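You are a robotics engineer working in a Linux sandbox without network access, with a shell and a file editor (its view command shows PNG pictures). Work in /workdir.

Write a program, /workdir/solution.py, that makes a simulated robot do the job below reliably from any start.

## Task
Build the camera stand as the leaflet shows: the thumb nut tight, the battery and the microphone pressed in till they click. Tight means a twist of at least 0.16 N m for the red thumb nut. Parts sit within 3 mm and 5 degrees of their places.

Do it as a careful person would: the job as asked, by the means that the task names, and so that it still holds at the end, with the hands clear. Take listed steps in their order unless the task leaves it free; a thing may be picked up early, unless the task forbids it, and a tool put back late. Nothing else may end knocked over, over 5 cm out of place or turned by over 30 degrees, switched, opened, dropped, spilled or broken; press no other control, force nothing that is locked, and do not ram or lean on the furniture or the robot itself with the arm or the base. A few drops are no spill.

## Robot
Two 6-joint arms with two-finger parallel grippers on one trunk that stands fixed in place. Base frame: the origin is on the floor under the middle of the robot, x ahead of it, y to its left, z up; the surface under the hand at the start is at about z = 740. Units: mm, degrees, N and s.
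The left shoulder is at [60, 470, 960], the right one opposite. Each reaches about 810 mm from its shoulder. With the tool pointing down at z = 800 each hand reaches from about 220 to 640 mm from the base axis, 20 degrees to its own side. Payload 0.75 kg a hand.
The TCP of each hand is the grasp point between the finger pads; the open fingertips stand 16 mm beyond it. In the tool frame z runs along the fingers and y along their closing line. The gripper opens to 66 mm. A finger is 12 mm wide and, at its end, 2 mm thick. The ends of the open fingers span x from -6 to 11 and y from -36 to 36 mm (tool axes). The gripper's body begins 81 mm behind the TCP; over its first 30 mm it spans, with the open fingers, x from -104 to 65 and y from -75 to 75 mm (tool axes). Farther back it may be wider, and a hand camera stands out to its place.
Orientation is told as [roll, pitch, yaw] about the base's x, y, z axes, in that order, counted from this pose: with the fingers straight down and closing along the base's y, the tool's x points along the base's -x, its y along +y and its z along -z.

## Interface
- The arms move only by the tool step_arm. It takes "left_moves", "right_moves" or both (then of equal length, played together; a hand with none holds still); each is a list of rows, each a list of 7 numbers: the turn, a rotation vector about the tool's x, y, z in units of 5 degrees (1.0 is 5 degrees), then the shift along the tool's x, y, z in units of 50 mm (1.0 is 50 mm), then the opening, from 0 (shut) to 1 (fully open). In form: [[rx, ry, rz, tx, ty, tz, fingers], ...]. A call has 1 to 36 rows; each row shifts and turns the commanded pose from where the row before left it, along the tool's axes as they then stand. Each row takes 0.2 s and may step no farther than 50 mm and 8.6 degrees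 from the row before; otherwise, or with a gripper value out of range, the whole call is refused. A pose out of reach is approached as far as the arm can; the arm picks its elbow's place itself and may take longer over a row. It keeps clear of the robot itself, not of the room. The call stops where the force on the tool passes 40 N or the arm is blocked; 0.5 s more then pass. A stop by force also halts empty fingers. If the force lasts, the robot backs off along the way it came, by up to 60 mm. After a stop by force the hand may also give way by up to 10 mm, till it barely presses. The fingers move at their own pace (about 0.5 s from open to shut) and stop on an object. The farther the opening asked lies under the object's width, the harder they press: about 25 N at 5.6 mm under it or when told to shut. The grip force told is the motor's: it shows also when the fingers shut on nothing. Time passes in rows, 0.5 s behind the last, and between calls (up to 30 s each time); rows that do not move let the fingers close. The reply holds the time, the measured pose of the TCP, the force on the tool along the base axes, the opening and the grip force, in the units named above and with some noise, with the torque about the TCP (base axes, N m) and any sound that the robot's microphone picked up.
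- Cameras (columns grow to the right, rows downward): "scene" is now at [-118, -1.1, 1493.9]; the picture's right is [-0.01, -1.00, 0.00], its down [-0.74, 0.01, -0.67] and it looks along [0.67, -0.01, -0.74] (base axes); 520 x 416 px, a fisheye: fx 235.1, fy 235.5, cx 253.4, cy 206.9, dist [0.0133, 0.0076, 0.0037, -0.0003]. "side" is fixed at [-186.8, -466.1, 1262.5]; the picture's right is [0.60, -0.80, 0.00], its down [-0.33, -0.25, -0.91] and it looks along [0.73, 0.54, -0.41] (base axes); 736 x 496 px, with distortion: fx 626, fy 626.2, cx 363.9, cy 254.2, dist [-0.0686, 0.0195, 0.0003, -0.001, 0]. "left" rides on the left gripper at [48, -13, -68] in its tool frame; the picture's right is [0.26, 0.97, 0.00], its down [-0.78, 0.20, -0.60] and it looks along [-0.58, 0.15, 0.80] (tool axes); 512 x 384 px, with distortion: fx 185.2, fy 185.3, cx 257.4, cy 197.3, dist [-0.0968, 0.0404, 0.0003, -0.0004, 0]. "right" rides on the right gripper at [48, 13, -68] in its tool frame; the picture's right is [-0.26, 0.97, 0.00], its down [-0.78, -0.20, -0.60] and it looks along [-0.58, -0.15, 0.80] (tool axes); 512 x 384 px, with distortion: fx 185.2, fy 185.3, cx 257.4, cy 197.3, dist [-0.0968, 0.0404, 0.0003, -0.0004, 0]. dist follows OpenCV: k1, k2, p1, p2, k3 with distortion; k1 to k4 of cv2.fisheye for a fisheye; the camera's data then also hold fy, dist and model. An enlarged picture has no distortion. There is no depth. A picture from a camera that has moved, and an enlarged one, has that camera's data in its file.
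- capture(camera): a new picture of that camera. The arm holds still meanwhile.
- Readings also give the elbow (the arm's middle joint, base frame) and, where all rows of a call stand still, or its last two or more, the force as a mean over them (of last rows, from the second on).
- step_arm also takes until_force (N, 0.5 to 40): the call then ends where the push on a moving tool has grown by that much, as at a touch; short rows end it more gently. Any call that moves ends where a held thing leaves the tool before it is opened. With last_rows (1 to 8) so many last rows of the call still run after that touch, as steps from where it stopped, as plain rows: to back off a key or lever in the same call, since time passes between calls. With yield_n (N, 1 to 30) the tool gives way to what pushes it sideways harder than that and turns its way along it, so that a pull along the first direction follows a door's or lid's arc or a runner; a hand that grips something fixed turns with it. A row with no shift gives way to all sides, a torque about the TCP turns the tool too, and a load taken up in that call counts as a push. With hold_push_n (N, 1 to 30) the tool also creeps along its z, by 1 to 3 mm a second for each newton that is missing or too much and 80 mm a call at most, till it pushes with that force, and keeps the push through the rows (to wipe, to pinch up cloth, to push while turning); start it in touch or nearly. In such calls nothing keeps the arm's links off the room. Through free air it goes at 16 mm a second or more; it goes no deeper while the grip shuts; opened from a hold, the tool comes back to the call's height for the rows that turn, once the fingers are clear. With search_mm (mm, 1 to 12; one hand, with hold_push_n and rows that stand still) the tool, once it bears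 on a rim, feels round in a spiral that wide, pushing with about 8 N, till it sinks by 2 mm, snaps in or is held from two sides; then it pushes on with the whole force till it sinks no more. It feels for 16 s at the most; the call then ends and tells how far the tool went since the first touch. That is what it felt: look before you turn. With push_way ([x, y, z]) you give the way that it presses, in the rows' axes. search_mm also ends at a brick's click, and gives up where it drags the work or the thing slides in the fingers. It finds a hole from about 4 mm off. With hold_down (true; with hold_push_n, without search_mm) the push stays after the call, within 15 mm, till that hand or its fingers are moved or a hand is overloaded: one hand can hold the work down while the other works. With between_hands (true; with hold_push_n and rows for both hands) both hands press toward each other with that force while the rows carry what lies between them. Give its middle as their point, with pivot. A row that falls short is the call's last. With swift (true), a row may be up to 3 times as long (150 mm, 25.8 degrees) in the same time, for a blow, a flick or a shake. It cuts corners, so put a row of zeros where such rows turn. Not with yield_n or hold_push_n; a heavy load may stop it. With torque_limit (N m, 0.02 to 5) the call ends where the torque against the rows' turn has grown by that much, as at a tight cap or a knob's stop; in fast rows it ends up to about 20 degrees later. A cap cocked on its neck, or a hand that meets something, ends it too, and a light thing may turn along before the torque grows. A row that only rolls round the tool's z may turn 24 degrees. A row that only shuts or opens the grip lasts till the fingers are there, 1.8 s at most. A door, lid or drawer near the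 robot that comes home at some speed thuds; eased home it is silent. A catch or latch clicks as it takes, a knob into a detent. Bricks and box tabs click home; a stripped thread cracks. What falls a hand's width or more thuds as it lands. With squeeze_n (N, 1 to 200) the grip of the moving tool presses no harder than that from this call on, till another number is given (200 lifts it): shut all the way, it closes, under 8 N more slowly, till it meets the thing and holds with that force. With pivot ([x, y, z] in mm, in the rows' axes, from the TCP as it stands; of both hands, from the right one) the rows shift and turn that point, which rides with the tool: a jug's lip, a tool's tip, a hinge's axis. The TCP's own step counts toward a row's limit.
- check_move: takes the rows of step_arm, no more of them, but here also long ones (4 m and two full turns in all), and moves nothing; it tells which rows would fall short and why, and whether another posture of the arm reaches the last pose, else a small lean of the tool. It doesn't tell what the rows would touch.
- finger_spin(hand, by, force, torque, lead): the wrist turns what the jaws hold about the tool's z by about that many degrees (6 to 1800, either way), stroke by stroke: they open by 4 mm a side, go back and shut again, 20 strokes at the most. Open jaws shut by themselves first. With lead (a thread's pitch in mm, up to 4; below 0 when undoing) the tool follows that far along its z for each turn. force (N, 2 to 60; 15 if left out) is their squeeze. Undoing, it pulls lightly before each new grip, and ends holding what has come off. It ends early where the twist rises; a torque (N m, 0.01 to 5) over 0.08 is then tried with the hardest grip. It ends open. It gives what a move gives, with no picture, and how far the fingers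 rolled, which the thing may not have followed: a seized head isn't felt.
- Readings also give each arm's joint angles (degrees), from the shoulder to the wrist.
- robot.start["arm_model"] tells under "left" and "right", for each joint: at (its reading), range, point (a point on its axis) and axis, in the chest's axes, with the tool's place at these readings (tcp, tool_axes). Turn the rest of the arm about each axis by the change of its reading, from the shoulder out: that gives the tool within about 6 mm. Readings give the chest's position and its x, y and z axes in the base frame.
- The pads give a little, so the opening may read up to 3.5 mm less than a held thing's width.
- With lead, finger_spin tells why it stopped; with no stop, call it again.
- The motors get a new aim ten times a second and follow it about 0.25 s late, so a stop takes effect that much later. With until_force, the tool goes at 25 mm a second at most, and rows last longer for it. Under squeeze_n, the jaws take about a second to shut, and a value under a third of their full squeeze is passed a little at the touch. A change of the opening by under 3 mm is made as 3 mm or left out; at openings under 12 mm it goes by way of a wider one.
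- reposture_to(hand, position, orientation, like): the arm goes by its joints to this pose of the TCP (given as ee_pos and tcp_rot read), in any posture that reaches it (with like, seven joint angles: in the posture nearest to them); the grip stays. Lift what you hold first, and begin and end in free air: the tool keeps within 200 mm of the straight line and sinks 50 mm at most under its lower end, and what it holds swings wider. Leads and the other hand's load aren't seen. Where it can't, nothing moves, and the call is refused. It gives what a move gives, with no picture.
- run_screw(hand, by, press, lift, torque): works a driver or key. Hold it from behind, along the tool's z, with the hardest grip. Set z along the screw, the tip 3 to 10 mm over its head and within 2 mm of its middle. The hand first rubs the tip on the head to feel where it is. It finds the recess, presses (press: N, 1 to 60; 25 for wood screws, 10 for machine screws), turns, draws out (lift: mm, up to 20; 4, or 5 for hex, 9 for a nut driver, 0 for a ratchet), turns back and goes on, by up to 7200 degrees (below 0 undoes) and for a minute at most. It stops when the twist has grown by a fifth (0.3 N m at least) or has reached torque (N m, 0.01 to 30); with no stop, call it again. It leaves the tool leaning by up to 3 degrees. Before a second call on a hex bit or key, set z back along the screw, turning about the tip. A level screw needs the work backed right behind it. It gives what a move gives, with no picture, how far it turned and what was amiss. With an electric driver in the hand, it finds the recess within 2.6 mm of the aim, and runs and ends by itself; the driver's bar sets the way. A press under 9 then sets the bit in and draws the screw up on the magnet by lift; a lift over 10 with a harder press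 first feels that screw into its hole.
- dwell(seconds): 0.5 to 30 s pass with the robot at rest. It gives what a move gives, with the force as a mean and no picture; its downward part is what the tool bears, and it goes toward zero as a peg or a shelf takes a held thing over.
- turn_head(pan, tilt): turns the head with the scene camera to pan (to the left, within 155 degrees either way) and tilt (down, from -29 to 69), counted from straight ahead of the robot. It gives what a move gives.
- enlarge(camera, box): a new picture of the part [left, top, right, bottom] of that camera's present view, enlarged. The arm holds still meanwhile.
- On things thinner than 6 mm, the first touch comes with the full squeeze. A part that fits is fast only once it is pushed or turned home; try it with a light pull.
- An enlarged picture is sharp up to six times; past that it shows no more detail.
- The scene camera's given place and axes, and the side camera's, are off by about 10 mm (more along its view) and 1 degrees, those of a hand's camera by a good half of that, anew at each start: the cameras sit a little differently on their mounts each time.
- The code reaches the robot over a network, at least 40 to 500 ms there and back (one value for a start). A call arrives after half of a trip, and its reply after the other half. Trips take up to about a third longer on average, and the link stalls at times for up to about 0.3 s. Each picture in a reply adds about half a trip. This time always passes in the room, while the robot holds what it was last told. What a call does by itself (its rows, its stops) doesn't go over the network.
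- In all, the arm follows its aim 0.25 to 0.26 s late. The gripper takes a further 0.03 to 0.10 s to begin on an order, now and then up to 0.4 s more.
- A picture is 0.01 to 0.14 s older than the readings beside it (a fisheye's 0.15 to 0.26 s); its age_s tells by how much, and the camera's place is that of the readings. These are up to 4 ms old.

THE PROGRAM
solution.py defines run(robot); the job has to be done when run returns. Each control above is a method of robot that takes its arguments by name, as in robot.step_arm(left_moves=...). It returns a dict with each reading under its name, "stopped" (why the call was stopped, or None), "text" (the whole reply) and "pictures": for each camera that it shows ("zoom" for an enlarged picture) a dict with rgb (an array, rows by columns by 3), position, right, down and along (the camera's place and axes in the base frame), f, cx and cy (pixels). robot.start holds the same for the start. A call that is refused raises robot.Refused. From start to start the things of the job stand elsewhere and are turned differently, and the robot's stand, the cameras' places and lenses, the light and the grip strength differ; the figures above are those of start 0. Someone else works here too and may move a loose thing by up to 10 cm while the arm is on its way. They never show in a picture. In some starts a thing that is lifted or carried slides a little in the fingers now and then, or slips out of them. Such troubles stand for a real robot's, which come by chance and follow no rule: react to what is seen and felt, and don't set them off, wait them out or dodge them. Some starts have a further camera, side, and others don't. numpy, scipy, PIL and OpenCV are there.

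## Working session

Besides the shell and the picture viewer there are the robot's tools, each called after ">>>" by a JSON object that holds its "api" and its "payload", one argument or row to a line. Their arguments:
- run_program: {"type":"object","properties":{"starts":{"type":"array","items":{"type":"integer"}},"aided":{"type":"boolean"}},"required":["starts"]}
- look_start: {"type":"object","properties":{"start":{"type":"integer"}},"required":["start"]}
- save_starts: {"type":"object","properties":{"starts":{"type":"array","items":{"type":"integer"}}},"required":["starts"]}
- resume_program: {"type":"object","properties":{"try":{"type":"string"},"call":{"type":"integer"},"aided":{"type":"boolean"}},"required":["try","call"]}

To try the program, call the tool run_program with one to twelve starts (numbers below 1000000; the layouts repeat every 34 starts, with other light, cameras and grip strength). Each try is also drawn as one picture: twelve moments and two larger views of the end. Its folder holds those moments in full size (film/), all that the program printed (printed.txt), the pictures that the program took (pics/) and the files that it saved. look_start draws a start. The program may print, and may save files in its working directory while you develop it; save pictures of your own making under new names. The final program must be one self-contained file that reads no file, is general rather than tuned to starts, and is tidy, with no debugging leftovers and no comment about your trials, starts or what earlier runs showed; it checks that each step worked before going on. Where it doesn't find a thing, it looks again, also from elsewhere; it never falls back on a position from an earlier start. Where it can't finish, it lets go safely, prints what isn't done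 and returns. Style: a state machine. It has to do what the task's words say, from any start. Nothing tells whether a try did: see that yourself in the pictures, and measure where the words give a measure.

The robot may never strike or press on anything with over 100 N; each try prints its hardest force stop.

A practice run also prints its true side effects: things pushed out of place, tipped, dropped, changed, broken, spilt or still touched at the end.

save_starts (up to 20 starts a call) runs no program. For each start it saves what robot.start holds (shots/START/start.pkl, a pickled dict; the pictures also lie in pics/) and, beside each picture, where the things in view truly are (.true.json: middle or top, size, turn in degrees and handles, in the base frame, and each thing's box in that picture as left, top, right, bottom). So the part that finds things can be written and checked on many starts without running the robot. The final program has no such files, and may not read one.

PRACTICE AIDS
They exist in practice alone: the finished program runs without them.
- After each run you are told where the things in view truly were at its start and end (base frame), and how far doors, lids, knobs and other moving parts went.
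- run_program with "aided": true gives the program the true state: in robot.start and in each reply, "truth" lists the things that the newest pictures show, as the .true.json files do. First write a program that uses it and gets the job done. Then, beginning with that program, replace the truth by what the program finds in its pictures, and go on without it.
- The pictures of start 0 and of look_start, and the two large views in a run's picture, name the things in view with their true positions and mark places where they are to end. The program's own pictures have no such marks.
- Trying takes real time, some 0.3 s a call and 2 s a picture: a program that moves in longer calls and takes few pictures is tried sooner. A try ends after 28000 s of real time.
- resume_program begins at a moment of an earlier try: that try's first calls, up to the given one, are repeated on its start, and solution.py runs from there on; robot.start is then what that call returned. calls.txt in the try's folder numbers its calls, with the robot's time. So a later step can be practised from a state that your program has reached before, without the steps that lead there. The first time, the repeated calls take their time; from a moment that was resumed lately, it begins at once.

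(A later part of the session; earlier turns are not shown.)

>>> {"api": "run_program", "payload": {
  "starts": [127,132,102,103,104,105,107,109,110,111,113,115]
}}

```text
start 127: the program ran to its end; ended at 1556 s after 729 calls; force stops 0; side effects: none; picture: runs/032_start127/film.png
truly, at the start (base frame, mm): square column middle [548.0, 472.0, 836.0], turned -90.0 degrees; black arm middle [368.0, 460.0, 767.0], turned -95.0 degrees; steel counterweight middle [454.0, -338.0, 752.0], turned 106.0 degrees; ring light middle [535.0, -115.0, 758.0], turned -90.0 degrees; blue camera middle [294.0, 100.0, 761.0], turned -66.0 degrees; orange battery middle [339.0, 214.0, 762.0], turned -160.0 degrees; red thumb nut middle [369.0, -184.0, 756.0], turned -147.0 degrees; microphone middle [597.0, -258.0, 761.0], turned -173.0 degrees; steel foot middle [468.0, 113.0, 771.0], turned -90.0 degrees; project board middle [473.0, 110.0, 759.0], turned -90.0 degrees
truly, at the end (base frame, mm): square column middle [469.0, 154.0, 846.0], turned -90.0 degrees; black arm middle [470.0, 102.0, 916.0], turned -89.0 degrees; steel counterweight middle [468.0, 214.0, 921.0], turned 38.0 degrees; ring light middle [470.0, 43.0, 913.0], turned -107.0 degrees; blue camera middle [470.0, 43.0, 912.0], turned 91.0 degrees; orange battery middle [469.0, 217.0, 772.0], turned -90.0 degrees; red thumb nut middle [469.0, 153.0, 929.0], turned -88.0 degrees; microphone middle [471.0, 42.0, 950.0], turned -169.0 degrees

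start 132: the program ran to its end; ended at 1476 s after 723 calls; force stops 0; side effects: none; picture: runs/032_start132/film.png
truly, at the start (base frame, mm): square column middle [548.0, 472.0, 836.0], turned -90.0 degrees; black arm middle [348.0, 438.0, 767.0], turned -100.0 degrees; steel counterweight middle [311.0, -113.0, 758.0], turned -107.0 degrees; ring light middle [535.0, -115.0, 758.0], turned -90.0 degrees; blue camera middle [497.0, -230.0, 770.0], turned -179.0 degrees; orange battery middle [606.0, 224.0, 762.0], turned -45.0 degrees; red thumb nut middle [402.0, -167.0, 756.0], turned 11.0 degrees; microphone middle [643.0, -214.0, 752.0], turned -9.0 degrees; steel foot middle [468.0, 113.0, 771.0], turned -90.0 degrees; project board middle [473.0, 110.0, 759.0], turned -90.0 degrees
truly, at the end (base frame, mm): square column middle [469.0, 154.0, 846.0], turned -90.0 degrees; black arm middle [470.0, 102.0, 916.0], turned -90.0 degrees; steel counterweight middle [469.0, 214.0, 921.0], turned -77.0 degrees; ring light middle [470.0, 43.0, 913.0], turned -92.0 degrees; blue camera middle [470.0, 43.0, 912.0], turned -89.0 degrees; orange battery middle [469.0, 217.0, 772.0], turned -90.0 degrees; red thumb nut middle [469.0, 153.0, 929.0], turned 19.0 degrees; microphone middle [470.0, 42.0, 950.0], turned -41.0 degrees
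Setback: the thumb nut is not where it was.
Setback: the right arm cannot go straight on.

start 102: the program ran to its end; ended at 1748 s after 824 calls; force stops 0; side effects: none; picture: runs/032_start102/film.png
truly, at the start (base frame, mm): square column middle [598.0, 372.0, 836.0], turned -90.0 degrees; black arm middle [521.0, 245.0, 767.0], turned 0.0 degrees; steel counterweight middle [411.0, -259.0, 761.0], turned -30.0 degrees; ring light middle [562.0, -237.0, 758.0], turned -85.0 degrees; blue camera middle [339.0, 10.0, 761.0], turned 144.0 degrees; orange battery middle [427.0, 361.0, 762.0], turned -17.0 degrees; red thumb nut middle [703.0, -186.0, 747.0], turned 23.0 degrees; microphone middle [612.0, -89.0, 761.0], turned 179.0 degrees; steel foot middle [518.0, 13.0, 771.0], turned -90.0 degrees; project board middle [523.0, 10.0, 759.0], turned -90.0 degrees
truly, at the end (base frame, mm): square column middle [519.0, 54.0, 846.0], turned 0.0 degrees; black arm middle [520.0, 2.0, 916.0], turned -89.0 degrees; steel counterweight middle [518.0, 114.0, 921.0], turned -102.0 degrees; ring light middle [520.0, -56.0, 913.0], turned -161.0 degrees; blue camera middle [521.0, -57.0, 913.0], turned -88.0 degrees; orange battery middle [518.0, 117.0, 772.0], turned 90.0 degrees; red thumb nut middle [519.0, 53.0, 929.0], turned 72.0 degrees; microphone middle [521.0, -58.0, 950.0], turned -116.0 degrees
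Setback: the left arm was stopped: stopped in row 7 (left hand): the held thing left the tool; the commanded pose is now the measured one.

start 103: the program ran to its end; ended at 1588 s after 797 calls; force stops 0; side effects: none; picture: runs/032_start103/film.png
truly, at the start (base frame, mm): square column middle [598.0, 472.0, 836.0], turned -90.0 degrees; black arm middle [521.0, 345.0, 767.0], turned 0.0 degrees; steel counterweight middle [356.0, -323.0, 752.0], turned 2.0 degrees; ring light middle [632.0, -235.0, 758.0], turned -24.0 degrees; blue camera middle [652.0, 162.0, 770.0], turned -68.0 degrees; orange battery middle [522.0, 555.0, 753.0], turned -157.0 degrees; red thumb nut middle [345.0, -257.0, 747.0], turned -40.0 degrees; microphone middle [419.0, -187.0, 761.0], turned -177.0 degrees; steel foot middle [518.0, 113.0, 771.0], turned -90.0 degrees; project board middle [523.0, 110.0, 759.0], turned -90.0 degrees
truly, at the end (base frame, mm): square column middle [519.0, 154.0, 846.0], turned 0.0 degrees; black arm middle [519.0, 102.0, 916.0], turned -90.0 degrees; steel counterweight middle [519.0, 214.0, 921.0], turned 129.0 degrees; ring light middle [520.0, 43.0, 913.0], turned 49.0 degrees; blue camera middle [520.0, 43.0, 912.0], turned -89.0 degrees; orange battery middle [519.0, 217.0, 772.0], turned 90.0 degrees; red thumb nut middle [519.0, 153.0, 929.0], turned 139.0 degrees; microphone middle [520.0, 42.0, 950.0], turned -178.0 degrees
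Setback: the counterweight is not where it was.

start 104: the program ran to its end; ended at 1721 s after 774 calls; force stops 0; side effects: none; picture: runs/032_start104/film.png
truly, at the start (base frame, mm): square column middle [548.0, 372.0, 836.0], turned -90.0 degrees; black arm middle [471.0, 245.0, 767.0], turned 0.0 degrees; steel counterweight middle [462.0, -397.0, 757.0], turned 53.0 degrees; ring light middle [643.0, -328.0, 756.0], turned -8.0 degrees; blue camera middle [294.0, -56.0, 761.0], turned -104.0 degrees; orange battery middle [355.0, 366.0, 762.0], turned -134.0 degrees; red thumb nut middle [471.0, -188.0, 756.0], turned -112.0 degrees; microphone middle [627.0, -73.0, 756.0], turned 51.0 degrees; steel foot middle [468.0, 13.0, 771.0], turned -90.0 degrees; project board middle [473.0, 10.0, 759.0], turned -90.0 degrees; leaflet middle [782.0, 52.0, 873.0], turned -86.0 degrees
truly, at the end (base frame, mm): square column middle [468.0, 54.0, 846.0], turned 180.0 degrees; black arm middle [469.0, 2.0, 916.0], turned -90.0 degrees; steel counterweight middle [469.0, 114.0, 921.0], turned 88.0 degrees; ring light middle [469.0, -57.0, 913.0], turned 47.0 degrees; blue camera middle [470.0, -57.0, 912.0], turned 90.0 degrees; orange battery middle [468.0, 117.0, 772.0], turned 90.0 degrees; red thumb nut middle [469.0, 53.0, 929.0], turned 164.0 degrees; microphone middle [470.0, -58.0, 950.0], turned -154.0 degrees
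Setback: the jaws do not hold the thumb nut.

start 105: the program ran to its end; ended at 1507 s after 747 calls; force stops 0; side effects: none; picture: runs/032_start105/film.png
truly, at the start (base frame, mm): square column middle [548.0, 472.0, 836.0], turned -90.0 degrees; black arm middle [471.0, 345.0, 767.0], turned 0.0 degrees; steel counterweight middle [527.0, -310.0, 752.0], turned 17.0 degrees; ring light middle [535.0, -115.0, 758.0], turned -90.0 degrees; blue camera middle [269.0, -106.0, 761.0], turned 82.0 degrees; orange battery middle [350.0, 459.0, 762.0], turned -116.0 degrees; red thumb nut middle [352.0, -204.0, 756.0], turned -89.0 degrees; microphone middle [657.0, -209.0, 752.0], turned 74.0 degrees; steel foot middle [468.0, 113.0, 771.0], turned -90.0 degrees; project board middle [473.0, 110.0, 759.0], turned -90.0 degrees
truly, at the end (base frame, mm): square column middle [469.0, 154.0, 846.0], turned -90.0 degrees; black arm middle [470.0, 102.0, 916.0], turned -90.0 degrees; steel counterweight middle [469.0, 214.0, 921.0], turned -100.0 degrees; ring light middle [469.0, 42.0, 913.0], turned -135.0 degrees; blue camera middle [470.0, 43.0, 912.0], turned -90.0 degrees; orange battery middle [469.0, 217.0, 772.0], turned -90.0 degrees; red thumb nut middle [469.0, 152.0, 929.0], turned -20.0 degrees; microphone middle [470.0, 42.0, 950.0], turned -52.0 degrees
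Setback: the jaws do not hold the camera.

start 107: the program ran to its end; ended at 1411 s after 655 calls; force stops 0; side effects: none; picture: runs/032_start107/film.png
truly, at the start (base frame, mm): square column middle [548.0, 522.0, 836.0], turned -90.0 degrees; black arm middle [471.0, 395.0, 767.0], turned 0.0 degrees; steel counterweight middle [554.0, -248.0, 757.0], turned -76.0 degrees; ring light middle [639.0, -138.0, 756.0], turned 86.0 degrees; blue camera middle [601.0, 187.0, 770.0], turned -170.0 degrees; orange battery middle [289.0, 340.0, 753.0], turned -72.0 degrees; red thumb nut middle [296.0, -48.0, 747.0], turned -169.0 degrees; microphone middle [385.0, -50.0, 770.0], turned 108.0 degrees; steel foot middle [468.0, 163.0, 771.0], turned -90.0 degrees; project board middle [473.0, 160.0, 759.0], turned -90.0 degrees
truly, at the end (base frame, mm): square column middle [469.0, 204.0, 846.0], turned -90.0 degrees; black arm middle [470.0, 152.0, 916.0], turned -89.0 degrees; steel counterweight middle [469.0, 264.0, 921.0], turned -166.0 degrees; ring light middle [470.0, 93.0, 913.0], turned 102.0 degrees; blue camera middle [471.0, 92.0, 912.0], turned -89.0 degrees; orange battery middle [469.0, 267.0, 772.0], turned -90.0 degrees; red thumb nut middle [469.0, 202.0, 929.0], turned 108.0 degrees; microphone middle [471.0, 91.0, 950.0], turned 119.0 degrees

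start 109: the program ran to its end; ended at 1546 s after 758 calls; force stops 0; side effects: none; picture: runs/032_start109/film.png
truly, at the start (base frame, mm): square column middle [598.0, 372.0, 836.0], turned -90.0 degrees; black arm middle [423.0, 315.0, 767.0], turned -94.0 degrees; steel counterweight middle [378.0, -277.0, 761.0], turned 13.0 degrees; ring light middle [591.0, -197.0, 758.0], turned -84.0 degrees; blue camera middle [343.0, 44.0, 761.0], turned -180.0 degrees; orange battery middle [711.0, 322.0, 753.0], turned 171.0 degrees; red thumb nut middle [348.0, -339.0, 747.0], turned 38.0 degrees; microphone middle [628.0, -364.0, 761.0], turned -5.0 degrees; steel foot middle [518.0, 13.0, 771.0], turned -90.0 degrees; project board middle [523.0, 10.0, 759.0], turned -90.0 degrees
truly, at the end (base frame, mm): square column middle [519.0, 54.0, 846.0], turned 180.0 degrees; black arm middle [521.0, 2.0, 916.0], turned -89.0 degrees; steel counterweight middle [519.0, 115.0, 921.0], turned -14.0 degrees; ring light middle [522.0, -57.0, 913.0], turned -91.0 degrees; blue camera middle [522.0, -57.0, 913.0], turned -89.0 degrees; orange battery middle [518.0, 117.0, 772.0], turned 90.0 degrees; red thumb nut middle [520.0, 52.0, 929.0], turned 135.0 degrees; microphone middle [522.0, -58.0, 950.0], turned -68.0 degrees
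Setback: the ring light is not where it was.

start 110: the program ran to its end; ended at 1433 s after 730 calls; force stops 0; side effects: none; picture: runs/032_start110/film.png
truly, at the start (base frame, mm): square column middle [548.0, 472.0, 836.0], turned -90.0 degrees; black arm middle [471.0, 345.0, 767.0], turned 0.0 degrees; steel counterweight middle [313.0, -136.0, 758.0], turned -45.0 degrees; ring light middle [535.0, -115.0, 758.0], turned -90.0 degrees; blue camera middle [348.0, 105.0, 770.0], turned -134.0 degrees; orange battery middle [360.0, 481.0, 762.0], turned 69.0 degrees; red thumb nut middle [504.0, -362.0, 747.0], turned -24.0 degrees; microphone middle [368.0, -250.0, 761.0], turned -108.0 degrees; steel foot middle [468.0, 113.0, 771.0], turned -90.0 degrees; project board middle [473.0, 110.0, 759.0], turned -90.0 degrees
truly, at the end (base frame, mm): square column middle [468.0, 154.0, 846.0], turned -90.0 degrees; black arm middle [469.0, 102.0, 916.0], turned -90.0 degrees; steel counterweight middle [469.0, 214.0, 921.0], turned -11.0 degrees; ring light middle [469.0, 43.0, 912.0], turned -149.0 degrees; blue camera middle [469.0, 43.0, 912.0], turned -89.0 degrees; orange battery middle [468.0, 217.0, 772.0], turned 90.0 degrees; red thumb nut middle [468.0, 153.0, 929.0], turned 0.0 degrees; microphone middle [469.0, 42.0, 950.0], turned -178.0 degrees
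Setback: the thumb nut has slid too far in the jaws.
Setback: the left arm was stopped: stopped in row 7 (left hand): the held thing left the tool; the commanded pose is now the measured one.

start 111: the program ran to its end; ended at 1526 s after 771 calls; force stops 0; side effects: none; picture: runs/032_start111/film.png
truly, at the start (base frame, mm): square column middle [598.0, 472.0, 836.0], turned -90.0 degrees; black arm middle [521.0, 345.0, 767.0], turned 0.0 degrees; steel counterweight middle [526.0, -302.0, 757.0], turned 105.0 degrees; ring light middle [585.0, -115.0, 758.0], turned -90.0 degrees; blue camera middle [548.0, -230.0, 770.0], turned 13.0 degrees; orange battery middle [349.0, 193.0, 757.0], turned 21.0 degrees; red thumb nut middle [399.0, 17.0, 756.0], turned -63.0 degrees; microphone middle [720.0, -267.0, 752.0], turned 145.0 degrees; steel foot middle [518.0, 113.0, 771.0], turned -90.0 degrees; project board middle [523.0, 110.0, 759.0], turned -90.0 degrees
truly, at the end (base frame, mm): square column middle [519.0, 154.0, 846.0], turned -90.0 degrees; black arm middle [520.0, 102.0, 916.0], turned -89.0 degrees; steel counterweight middle [518.0, 214.0, 921.0], turned -143.0 degrees; ring light middle [520.0, 43.0, 913.0], turned -74.0 degrees; blue camera middle [521.0, 43.0, 912.0], turned -89.0 degrees; orange battery middle [518.0, 217.0, 772.0], turned 90.0 degrees; red thumb nut middle [519.0, 153.0, 929.0], turned -20.0 degrees; microphone middle [521.0, 42.0, 950.0], turned 85.0 degrees
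Setback: the left arm was stopped: stopped in row 10 (left hand): the held thing left the tool; the commanded pose is now the measured one.
Setback: the right arm was stopped: stopped in row 16 (right hand): the held thing left the tool; the commanded pose is now the measured one.
Setback: the camera is not where it was.

start 113: the program ran to its end; ended at 1294 s after 656 calls; force stops 0; side effects: none; picture: runs/032_start113/film.png
truly, at the start (base frame, mm): square column middle [548.0, 472.0, 836.0], turned -90.0 degrees; black arm middle [401.0, 361.0, 767.0], turned -173.0 degrees; steel counterweight middle [499.0, -262.0, 761.0], turned 148.0 degrees; ring light middle [535.0, -115.0, 758.0], turned -90.0 degrees; blue camera middle [330.0, -339.0, 761.0], turned 10.0 degrees; orange battery middle [466.0, 524.0, 758.0], turned -168.0 degrees; red thumb nut middle [695.0, -192.0, 747.0], turned 23.0 degrees; microphone middle [341.0, -22.0, 761.0], turned 71.0 degrees; steel foot middle [468.0, 113.0, 771.0], turned -90.0 degrees; project board middle [473.0, 110.0, 759.0], turned -90.0 degrees
truly, at the end (base frame, mm): square column middle [469.0, 154.0, 846.0], turned -90.0 degrees; black arm middle [470.0, 102.0, 916.0], turned -89.0 degrees; steel counterweight middle [469.0, 214.0, 921.0], turned -4.0 degrees; ring light middle [470.0, 43.0, 913.0], turned -104.0 degrees; blue camera middle [471.0, 43.0, 912.0], turned 91.0 degrees; orange battery middle [469.0, 217.0, 772.0], turned -90.0 degrees; red thumb nut middle [469.0, 152.0, 929.0], turned 78.0 degrees; microphone middle [471.0, 41.0, 950.0], turned -74.0 degrees

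start 115: the program ran to its end; ended at 2270 s after 808 calls; force stops 0; side effects: none; picture: runs/032_start115/film.png
truly, at the start (base frame, mm): square column middle [548.0, 422.0, 836.0], turned -90.0 degrees; black arm middle [387.0, 316.0, 767.0], turned 178.0 degrees; steel counterweight middle [512.0, -412.0, 752.0], turned -118.0 degrees; ring light middle [498.0, -177.0, 758.0], turned 74.0 degrees; blue camera middle [346.0, 47.0, 770.0], turned 29.0 degrees; orange battery middle [463.0, 434.0, 762.0], turned -136.0 degrees; red thumb nut middle [353.0, -140.0, 756.0], turned 86.0 degrees; microphone middle [671.0, -341.0, 752.0], turned 164.0 degrees; steel foot middle [468.0, 63.0, 771.0], turned -90.0 degrees; project board middle [473.0, 60.0, 759.0], turned -90.0 degrees
truly, at the end (base frame, mm): square column middle [469.0, 104.0, 846.0], turned 90.0 degrees; black arm middle [469.0, 52.0, 916.0], turned -90.0 degrees; steel counterweight middle [502.0, -440.0, 752.0], turned -57.0 degrees; ring light middle [498.0, -177.0, 758.0], turned 74.0 degrees; blue camera middle [346.0, 47.0, 770.0], turned 29.0 degrees; orange battery middle [469.0, 167.0, 772.0], turned 90.0 degrees; red thumb nut middle [469.0, 102.0, 929.0], turned 127.0 degrees; microphone middle [671.0, -341.0, 752.0], turned 164.0 degrees
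Setback: the jaws do not hold the counterweight.
No hand can bring the counterweight to its place from where it seems to lie.
Setback: the counterweight is not to be seen.
No hand can bring the counterweight to its place from where it seems to lie.
Setback: the counterweight is not to be seen.
No hand can bring the counterweight to its place from where it seems to lie.
Setback: the counterweight is not to be seen.
No hand can bring the counterweight to its place from where it seems to lie.
No hand can bring the counterweight to its place from where it seems to lie.
Setback: the counterweight is not to be seen.
No hand can bring the counterweight to its place from where it seems to lie.
No hand can bring the counterweight to its place from where it seems to lie.
Setback: the counterweight lies otherwise than it seemed.
Not done: the counterweight is not fitted.
Not done: the ring light is not fitted.
Not done: the camera is not fitted.
Not done: the microphone is not fitted.
```

View /workdir/runs/032_start115/film.png

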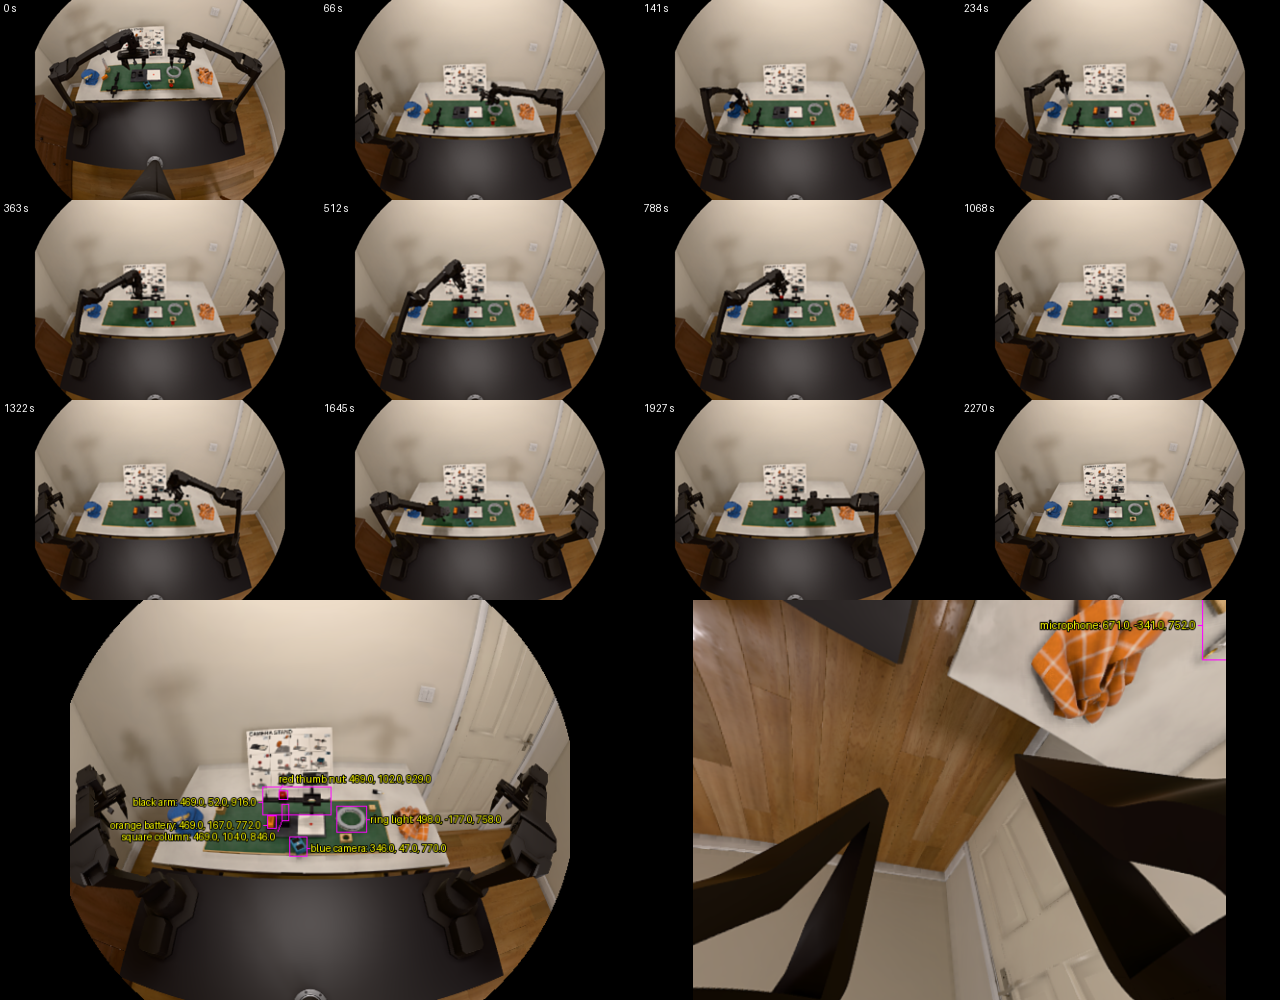

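```bash
cd /workdir && ls runs/032_start115 && ls runs/032_start115/pics | grep -c png && cat runs/032_start115/printed.txt | head -30; sed -n 1,5p runs/032_start115/calls.txt | cut -c1-250; cat tools/show.py
```

```text
calls.txt
film
film.png
pics
printed.txt
solution.py
263
Setback: the jaws do not hold the counterweight.
No hand can bring the counterweight to its place from where it seems to lie.
Setback: the counterweight is not to be seen.
No hand can bring the counterweight to its place from where it seems to lie.
Setback: the counterweight is not to be seen.
No hand can bring the counterweight to its place from where it seems to lie.
Setback: the counterweight is not to be seen.
No hand can bring the counterweight to its place from where it seems to lie.
No hand can bring the counterweight to its place from where it seems to lie.
Setback: the counterweight is not to be seen.
No hand can bring the counterweight to its place from where it seems to lie.
No hand can bring the counterweight to its place from where it seems to lie.
Setback: the counterweight lies otherwise than it seemed.
Not done: the counterweight is not fitted.
Not done: the ring light is not fitted.
Not done: the camera is not fitted.
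Not done: the microphone is not fitted.
1 4.3 s reposture_to
2 11.3 s step_arm
3 12.1 s reposture_to
4 18.4 s step_arm
5 19.7 s turn_head
import sys,glob,cv2,numpy as np
sc=float(sys.argv[1]); cols=int(sys.argv[2]); ims=[]
for a in sys.argv[3:]:
    if '_' in a: run=a
    else: ims.append(cv2.imread(glob.glob(f'/workdir/runs/{run}/o/{int(a):03d}_*')[0]))
W=max(i.shape[1] for i in ims); H=max(i.shape[0] for i in ims); ims=[np.pad(i,((0,H-i.shape[0]),(0,W-i.shape[1]),(0,0))) for i in ims]
while len(ims)%cols: ims.append(0*ims[0])
im=np.vstack([np.hstack(ims[k:k+cols]) for k in range(0,len(ims),cols)])
cv2.imwrite('/tmp/a.png',cv2.resize(im,None,fx=sc,fy=sc,interpolation=cv2.INTER_AREA))
```

```bash
cd /workdir && ls runs/032_start115/pics | grep png | tr '\n' ' ' | cut -c1-6000; echo; awk '$2>850 && $2<1300' runs/032_start115/calls.txt | cut -c1-120 | grep -v step_arm | tr '\n' ';'
```

```text
000_left.png 000_right.png 000_scene.png 000_side.png 008_scene.png 009_zoom.png 010_zoom.png 011_zoom.png 012_zoom.png 013_zoom.png 016_zoom.png 017_zoom.png 019_zoom.png 020_zoom.png 023_zoom.png 024_zoom.png 031_zoom.png 032_zoom.png 035_zoom.png 036_zoom.png 039_zoom.png 040_zoom.png 044_zoom.png 045_zoom.png 046_zoom.png 047_zoom.png 049_zoom.png 055_zoom.png 056_zoom.png 058_zoom.png 059_zoom.png 068_zoom.png 069_zoom.png 070_zoom.png 073_zoom.png 074_zoom.png 075_zoom.png 102_zoom.png 103_zoom.png 104_zoom.png 105_zoom.png 110_zoom.png 111_zoom.png 113_zoom.png 114_zoom.png 124_zoom.png 125_zoom.png 126_zoom.png 133_zoom.png 134_zoom.png 135_zoom.png 170_zoom.png 171_zoom.png 172_zoom.png 176_zoom.png 177_zoom.png 178_zoom.png 179_zoom.png 183_zoom.png 184_zoom.png 186_zoom.png 187_zoom.png 195_zoom.png 196_zoom.png 197_zoom.png 200_zoom.png 201_zoom.png 202_zoom.png 223_zoom.png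 224_zoom.png 225_zoom.png 228_zoom.png 229_zoom.png 230_zoom.png 231_zoom.png 238_zoom.png 239_zoom.png 241_zoom.png 242_zoom.png 254_zoom.png 255_zoom.png 256_zoom.png 260_zoom.png 261_zoom.png 262_zoom.png 289_zoom.png 290_zoom.png 291_zoom.png 328_zoom.png 329_zoom.png 330_zoom.png 366_zoom.png 367_zoom.png 368_zoom.png 404_zoom.png 405_zoom.png 406_zoom.png 441_zoom.png 442_zoom.png 443_zoom.png 446_zoom.png 447_zoom.png 448_zoom.png 449_zoom.png 453_zoom.png 454_zoom.png 456_zoom.png 457_zoom.png 464_zoom.png 465_zoom.png 466_zoom.png 467_zoom.png 472_zoom.png 473_zoom.png 475_zoom.png 476_zoom.png 482_zoom.png 483_zoom.png 485_zoom.png 486_zoom.png 492_zoom.png 493_zoom.png 500_zoom.png 501_zoom.png 507_zoom.png 508_zoom.png 513_zoom.png 514_zoom.png 520_zoom.png 521_zoom.png 527_zoom.png 528_zoom.png 535_zoom.png 536_zoom.png 542_zoom.png 543_zoom.png 545_zoom.png 546_zoom.png 547_zoom.png 552_zoom.png 553_zoom.png 555_zoom.png 556_zoom.png 561_zoom.png 562_zoom.png 564_zoom.png 565_zoom.png 572_zoom.png 573_zoom.png 575_zoom.png 576_zoom.png 578_zoom.png 579_zoom.png 584_zoom.png 585_zoom.png 592_zoom.png 593_zoom.png 599_zoom.png 600_zoom.png 606_zoom.png 607_zoom.png 614_zoom.png 615_zoom.png 618_zoom.png 619_zoom.png 620_zoom.png 624_zoom.png 625_zoom.png 630_zoom.png 631_zoom.png 633_zoom.png 634_zoom.png 640_zoom.png 641_zoom.png 647_zoom.png 648_zoom.png 653_zoom.png 654_zoom.png 658_zoom.png 659_zoom.png 665_zoom.png 666_zoom.png 672_zoom.png 673_zoom.png 679_zoom.png 680_zoom.png 686_zoom.png 687_zoom.png 689_zoom.png 690_zoom.png 691_zoom.png 695_zoom.png 696_zoom.png 698_zoom.png 699_zoom.png 704_zoom.png 705_zoom.png 707_zoom.png 708_zoom.png 711_zoom.png 712_zoom.png 713_zoom.png 714_zoom.png 719_zoom.png 720_zoom.png 722_zoom.png 723_zoom.png 728_zoom.png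 729_zoom.png 731_zoom.png 732_zoom.png 738_zoom.png 739_zoom.png 741_zoom.png 742_zoom.png 745_zoom.png 746_zoom.png 751_zoom.png 752_zoom.png 758_zoom.png 759_zoom.png 765_zoom.png 766_zoom.png 773_zoom.png 774_zoom.png 780_zoom.png 781_zoom.png 784_zoom.png 785_zoom.png 786_zoom.png 790_zoom.png 791_zoom.png 796_zoom.png 797_zoom.png 799_zoom.png 800_zoom.png 806_zoom.png 807_zoom.png 813_zoom.png 814_zoom.png 819_zoom.png 820_zoom.png 824_zoom.png 825_zoom.png 830_zoom.png 831_zoom.png 838_zoom.png 839_zoom.png 842_zoom.png 843_zoom.png 844_zoom.png 845_zoom.png 849_zoom.png 850_zoom.png 853_zoom.png 854_zoom.png 855_zoom.png 859_zoom.png 860_zoom.png 867_zoom.png 868_zoom.png 869_zoom.png 870_zoom.png 

407 850.8 s reposture_to;409 858.5 s enlarge;410 858.6 s enlarge;412 862.5 s enlarge;413 862.7 s enlarge;420 880.7 s enlarge;421 880.8 s enlarge;422 880.9 s enlarge;423 894.7 s enlarge;424 902.9 s reposture_to;427 915.5 s enlarge;428 915.8 s enlarge;430 925.0 s enlarge;431 925.1 s enlarge;434 939.7 s reposture_to;436 947.2 s enlarge;437 947.3 s enlarge;439 954.2 s enlarge;440 954.3 s enlarge;443 968.6 s reposture_to;446 979.7 s enlarge;447 979.8 s enlarge;450 996.6 s reposture_to;453 1007.4 s enlarge;454 1007.5 s enlarge;457 1024.7 s reposture_to;460 1033.8 s enlarge;461 1033.9 s enlarge;464 1048.5 s reposture_to;466 1056.0 s enlarge;467 1056.2 s enlarge;469 1068.9 s reposture_to;472 1081.8 s enlarge;473 1081.9 s enlarge;476 1101.3 s reposture_to;479 1111.6 s enlarge;480 1111.7 s enlarge;483 1128.4 s reposture_to;486 1139.0 s enlarge;487 1139.2 s enlarge;490 1155.0 s reposture_to;493 1164.0 s enlarge;494 1164.1 s enlarge;496 1177.3 s enlarge;497 1177.4 s enlarge;498 1177.5 s enlarge;499 1185.5 s reposture_to;502 1198.1 s enlarge;503 1198.2 s enlarge;505 1208.8 s enlarge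;506 1208.9 s enlarge;508 1221.7 s reposture_to;511 1230.5 s enlarge;512 1230.8 s enlarge;514 1237.9 s enlarge;515 1238.0 s enlarge;518 1252.7 s reposture_to;521 1262.4 s enlarge;522 1262.5 s enlarge;524 1269.8 s enlarge;525 1270.0 s enlarge;527 1278.5 s enlarge;528 1278.6 s enlarge;530 1290.5 s reposture_to;533 1299.5 s enlarge;534 1299.7 s enlarge;
```

```bash
cd /workdir && cat > tools/pics.py <<'X'
import sys,glob,cv2,numpy as np
sc=float(sys.argv[1]); cols=int(sys.argv[2]); ims=[]
for a in sys.argv[3:]:
    if '_' in a: run=a
    else:
        im=cv2.imread(glob.glob(f'/workdir/runs/{run}/pics/{int(a):03d}_*.png')[0]); cv2.putText(im,a,(5,20),0,0.7,(0,255,255),2); ims.append(im)
W=max(i.shape[1] for i in ims); H=max(i.shape[0] for i in ims); ims=[np.pad(i,((0,H-i.shape[0]),(0,W-i.shape[1]),(0,0))) for i in ims]
while len(ims)%cols: ims.append(0*ims[0])
im=np.vstack([np.hstack(ims[k:k+cols]) for k in range(0,len(ims),cols)])
cv2.imwrite('/tmp/a.png',cv2.resize(im,None,fx=sc,fy=sc,interpolation=cv2.INTER_AREA))
X
python3 tools/pics.py 0.75 4 032_start115 46 448 449 453 454 456 457 466 467 472 473 476
```

```text
(no output)
```

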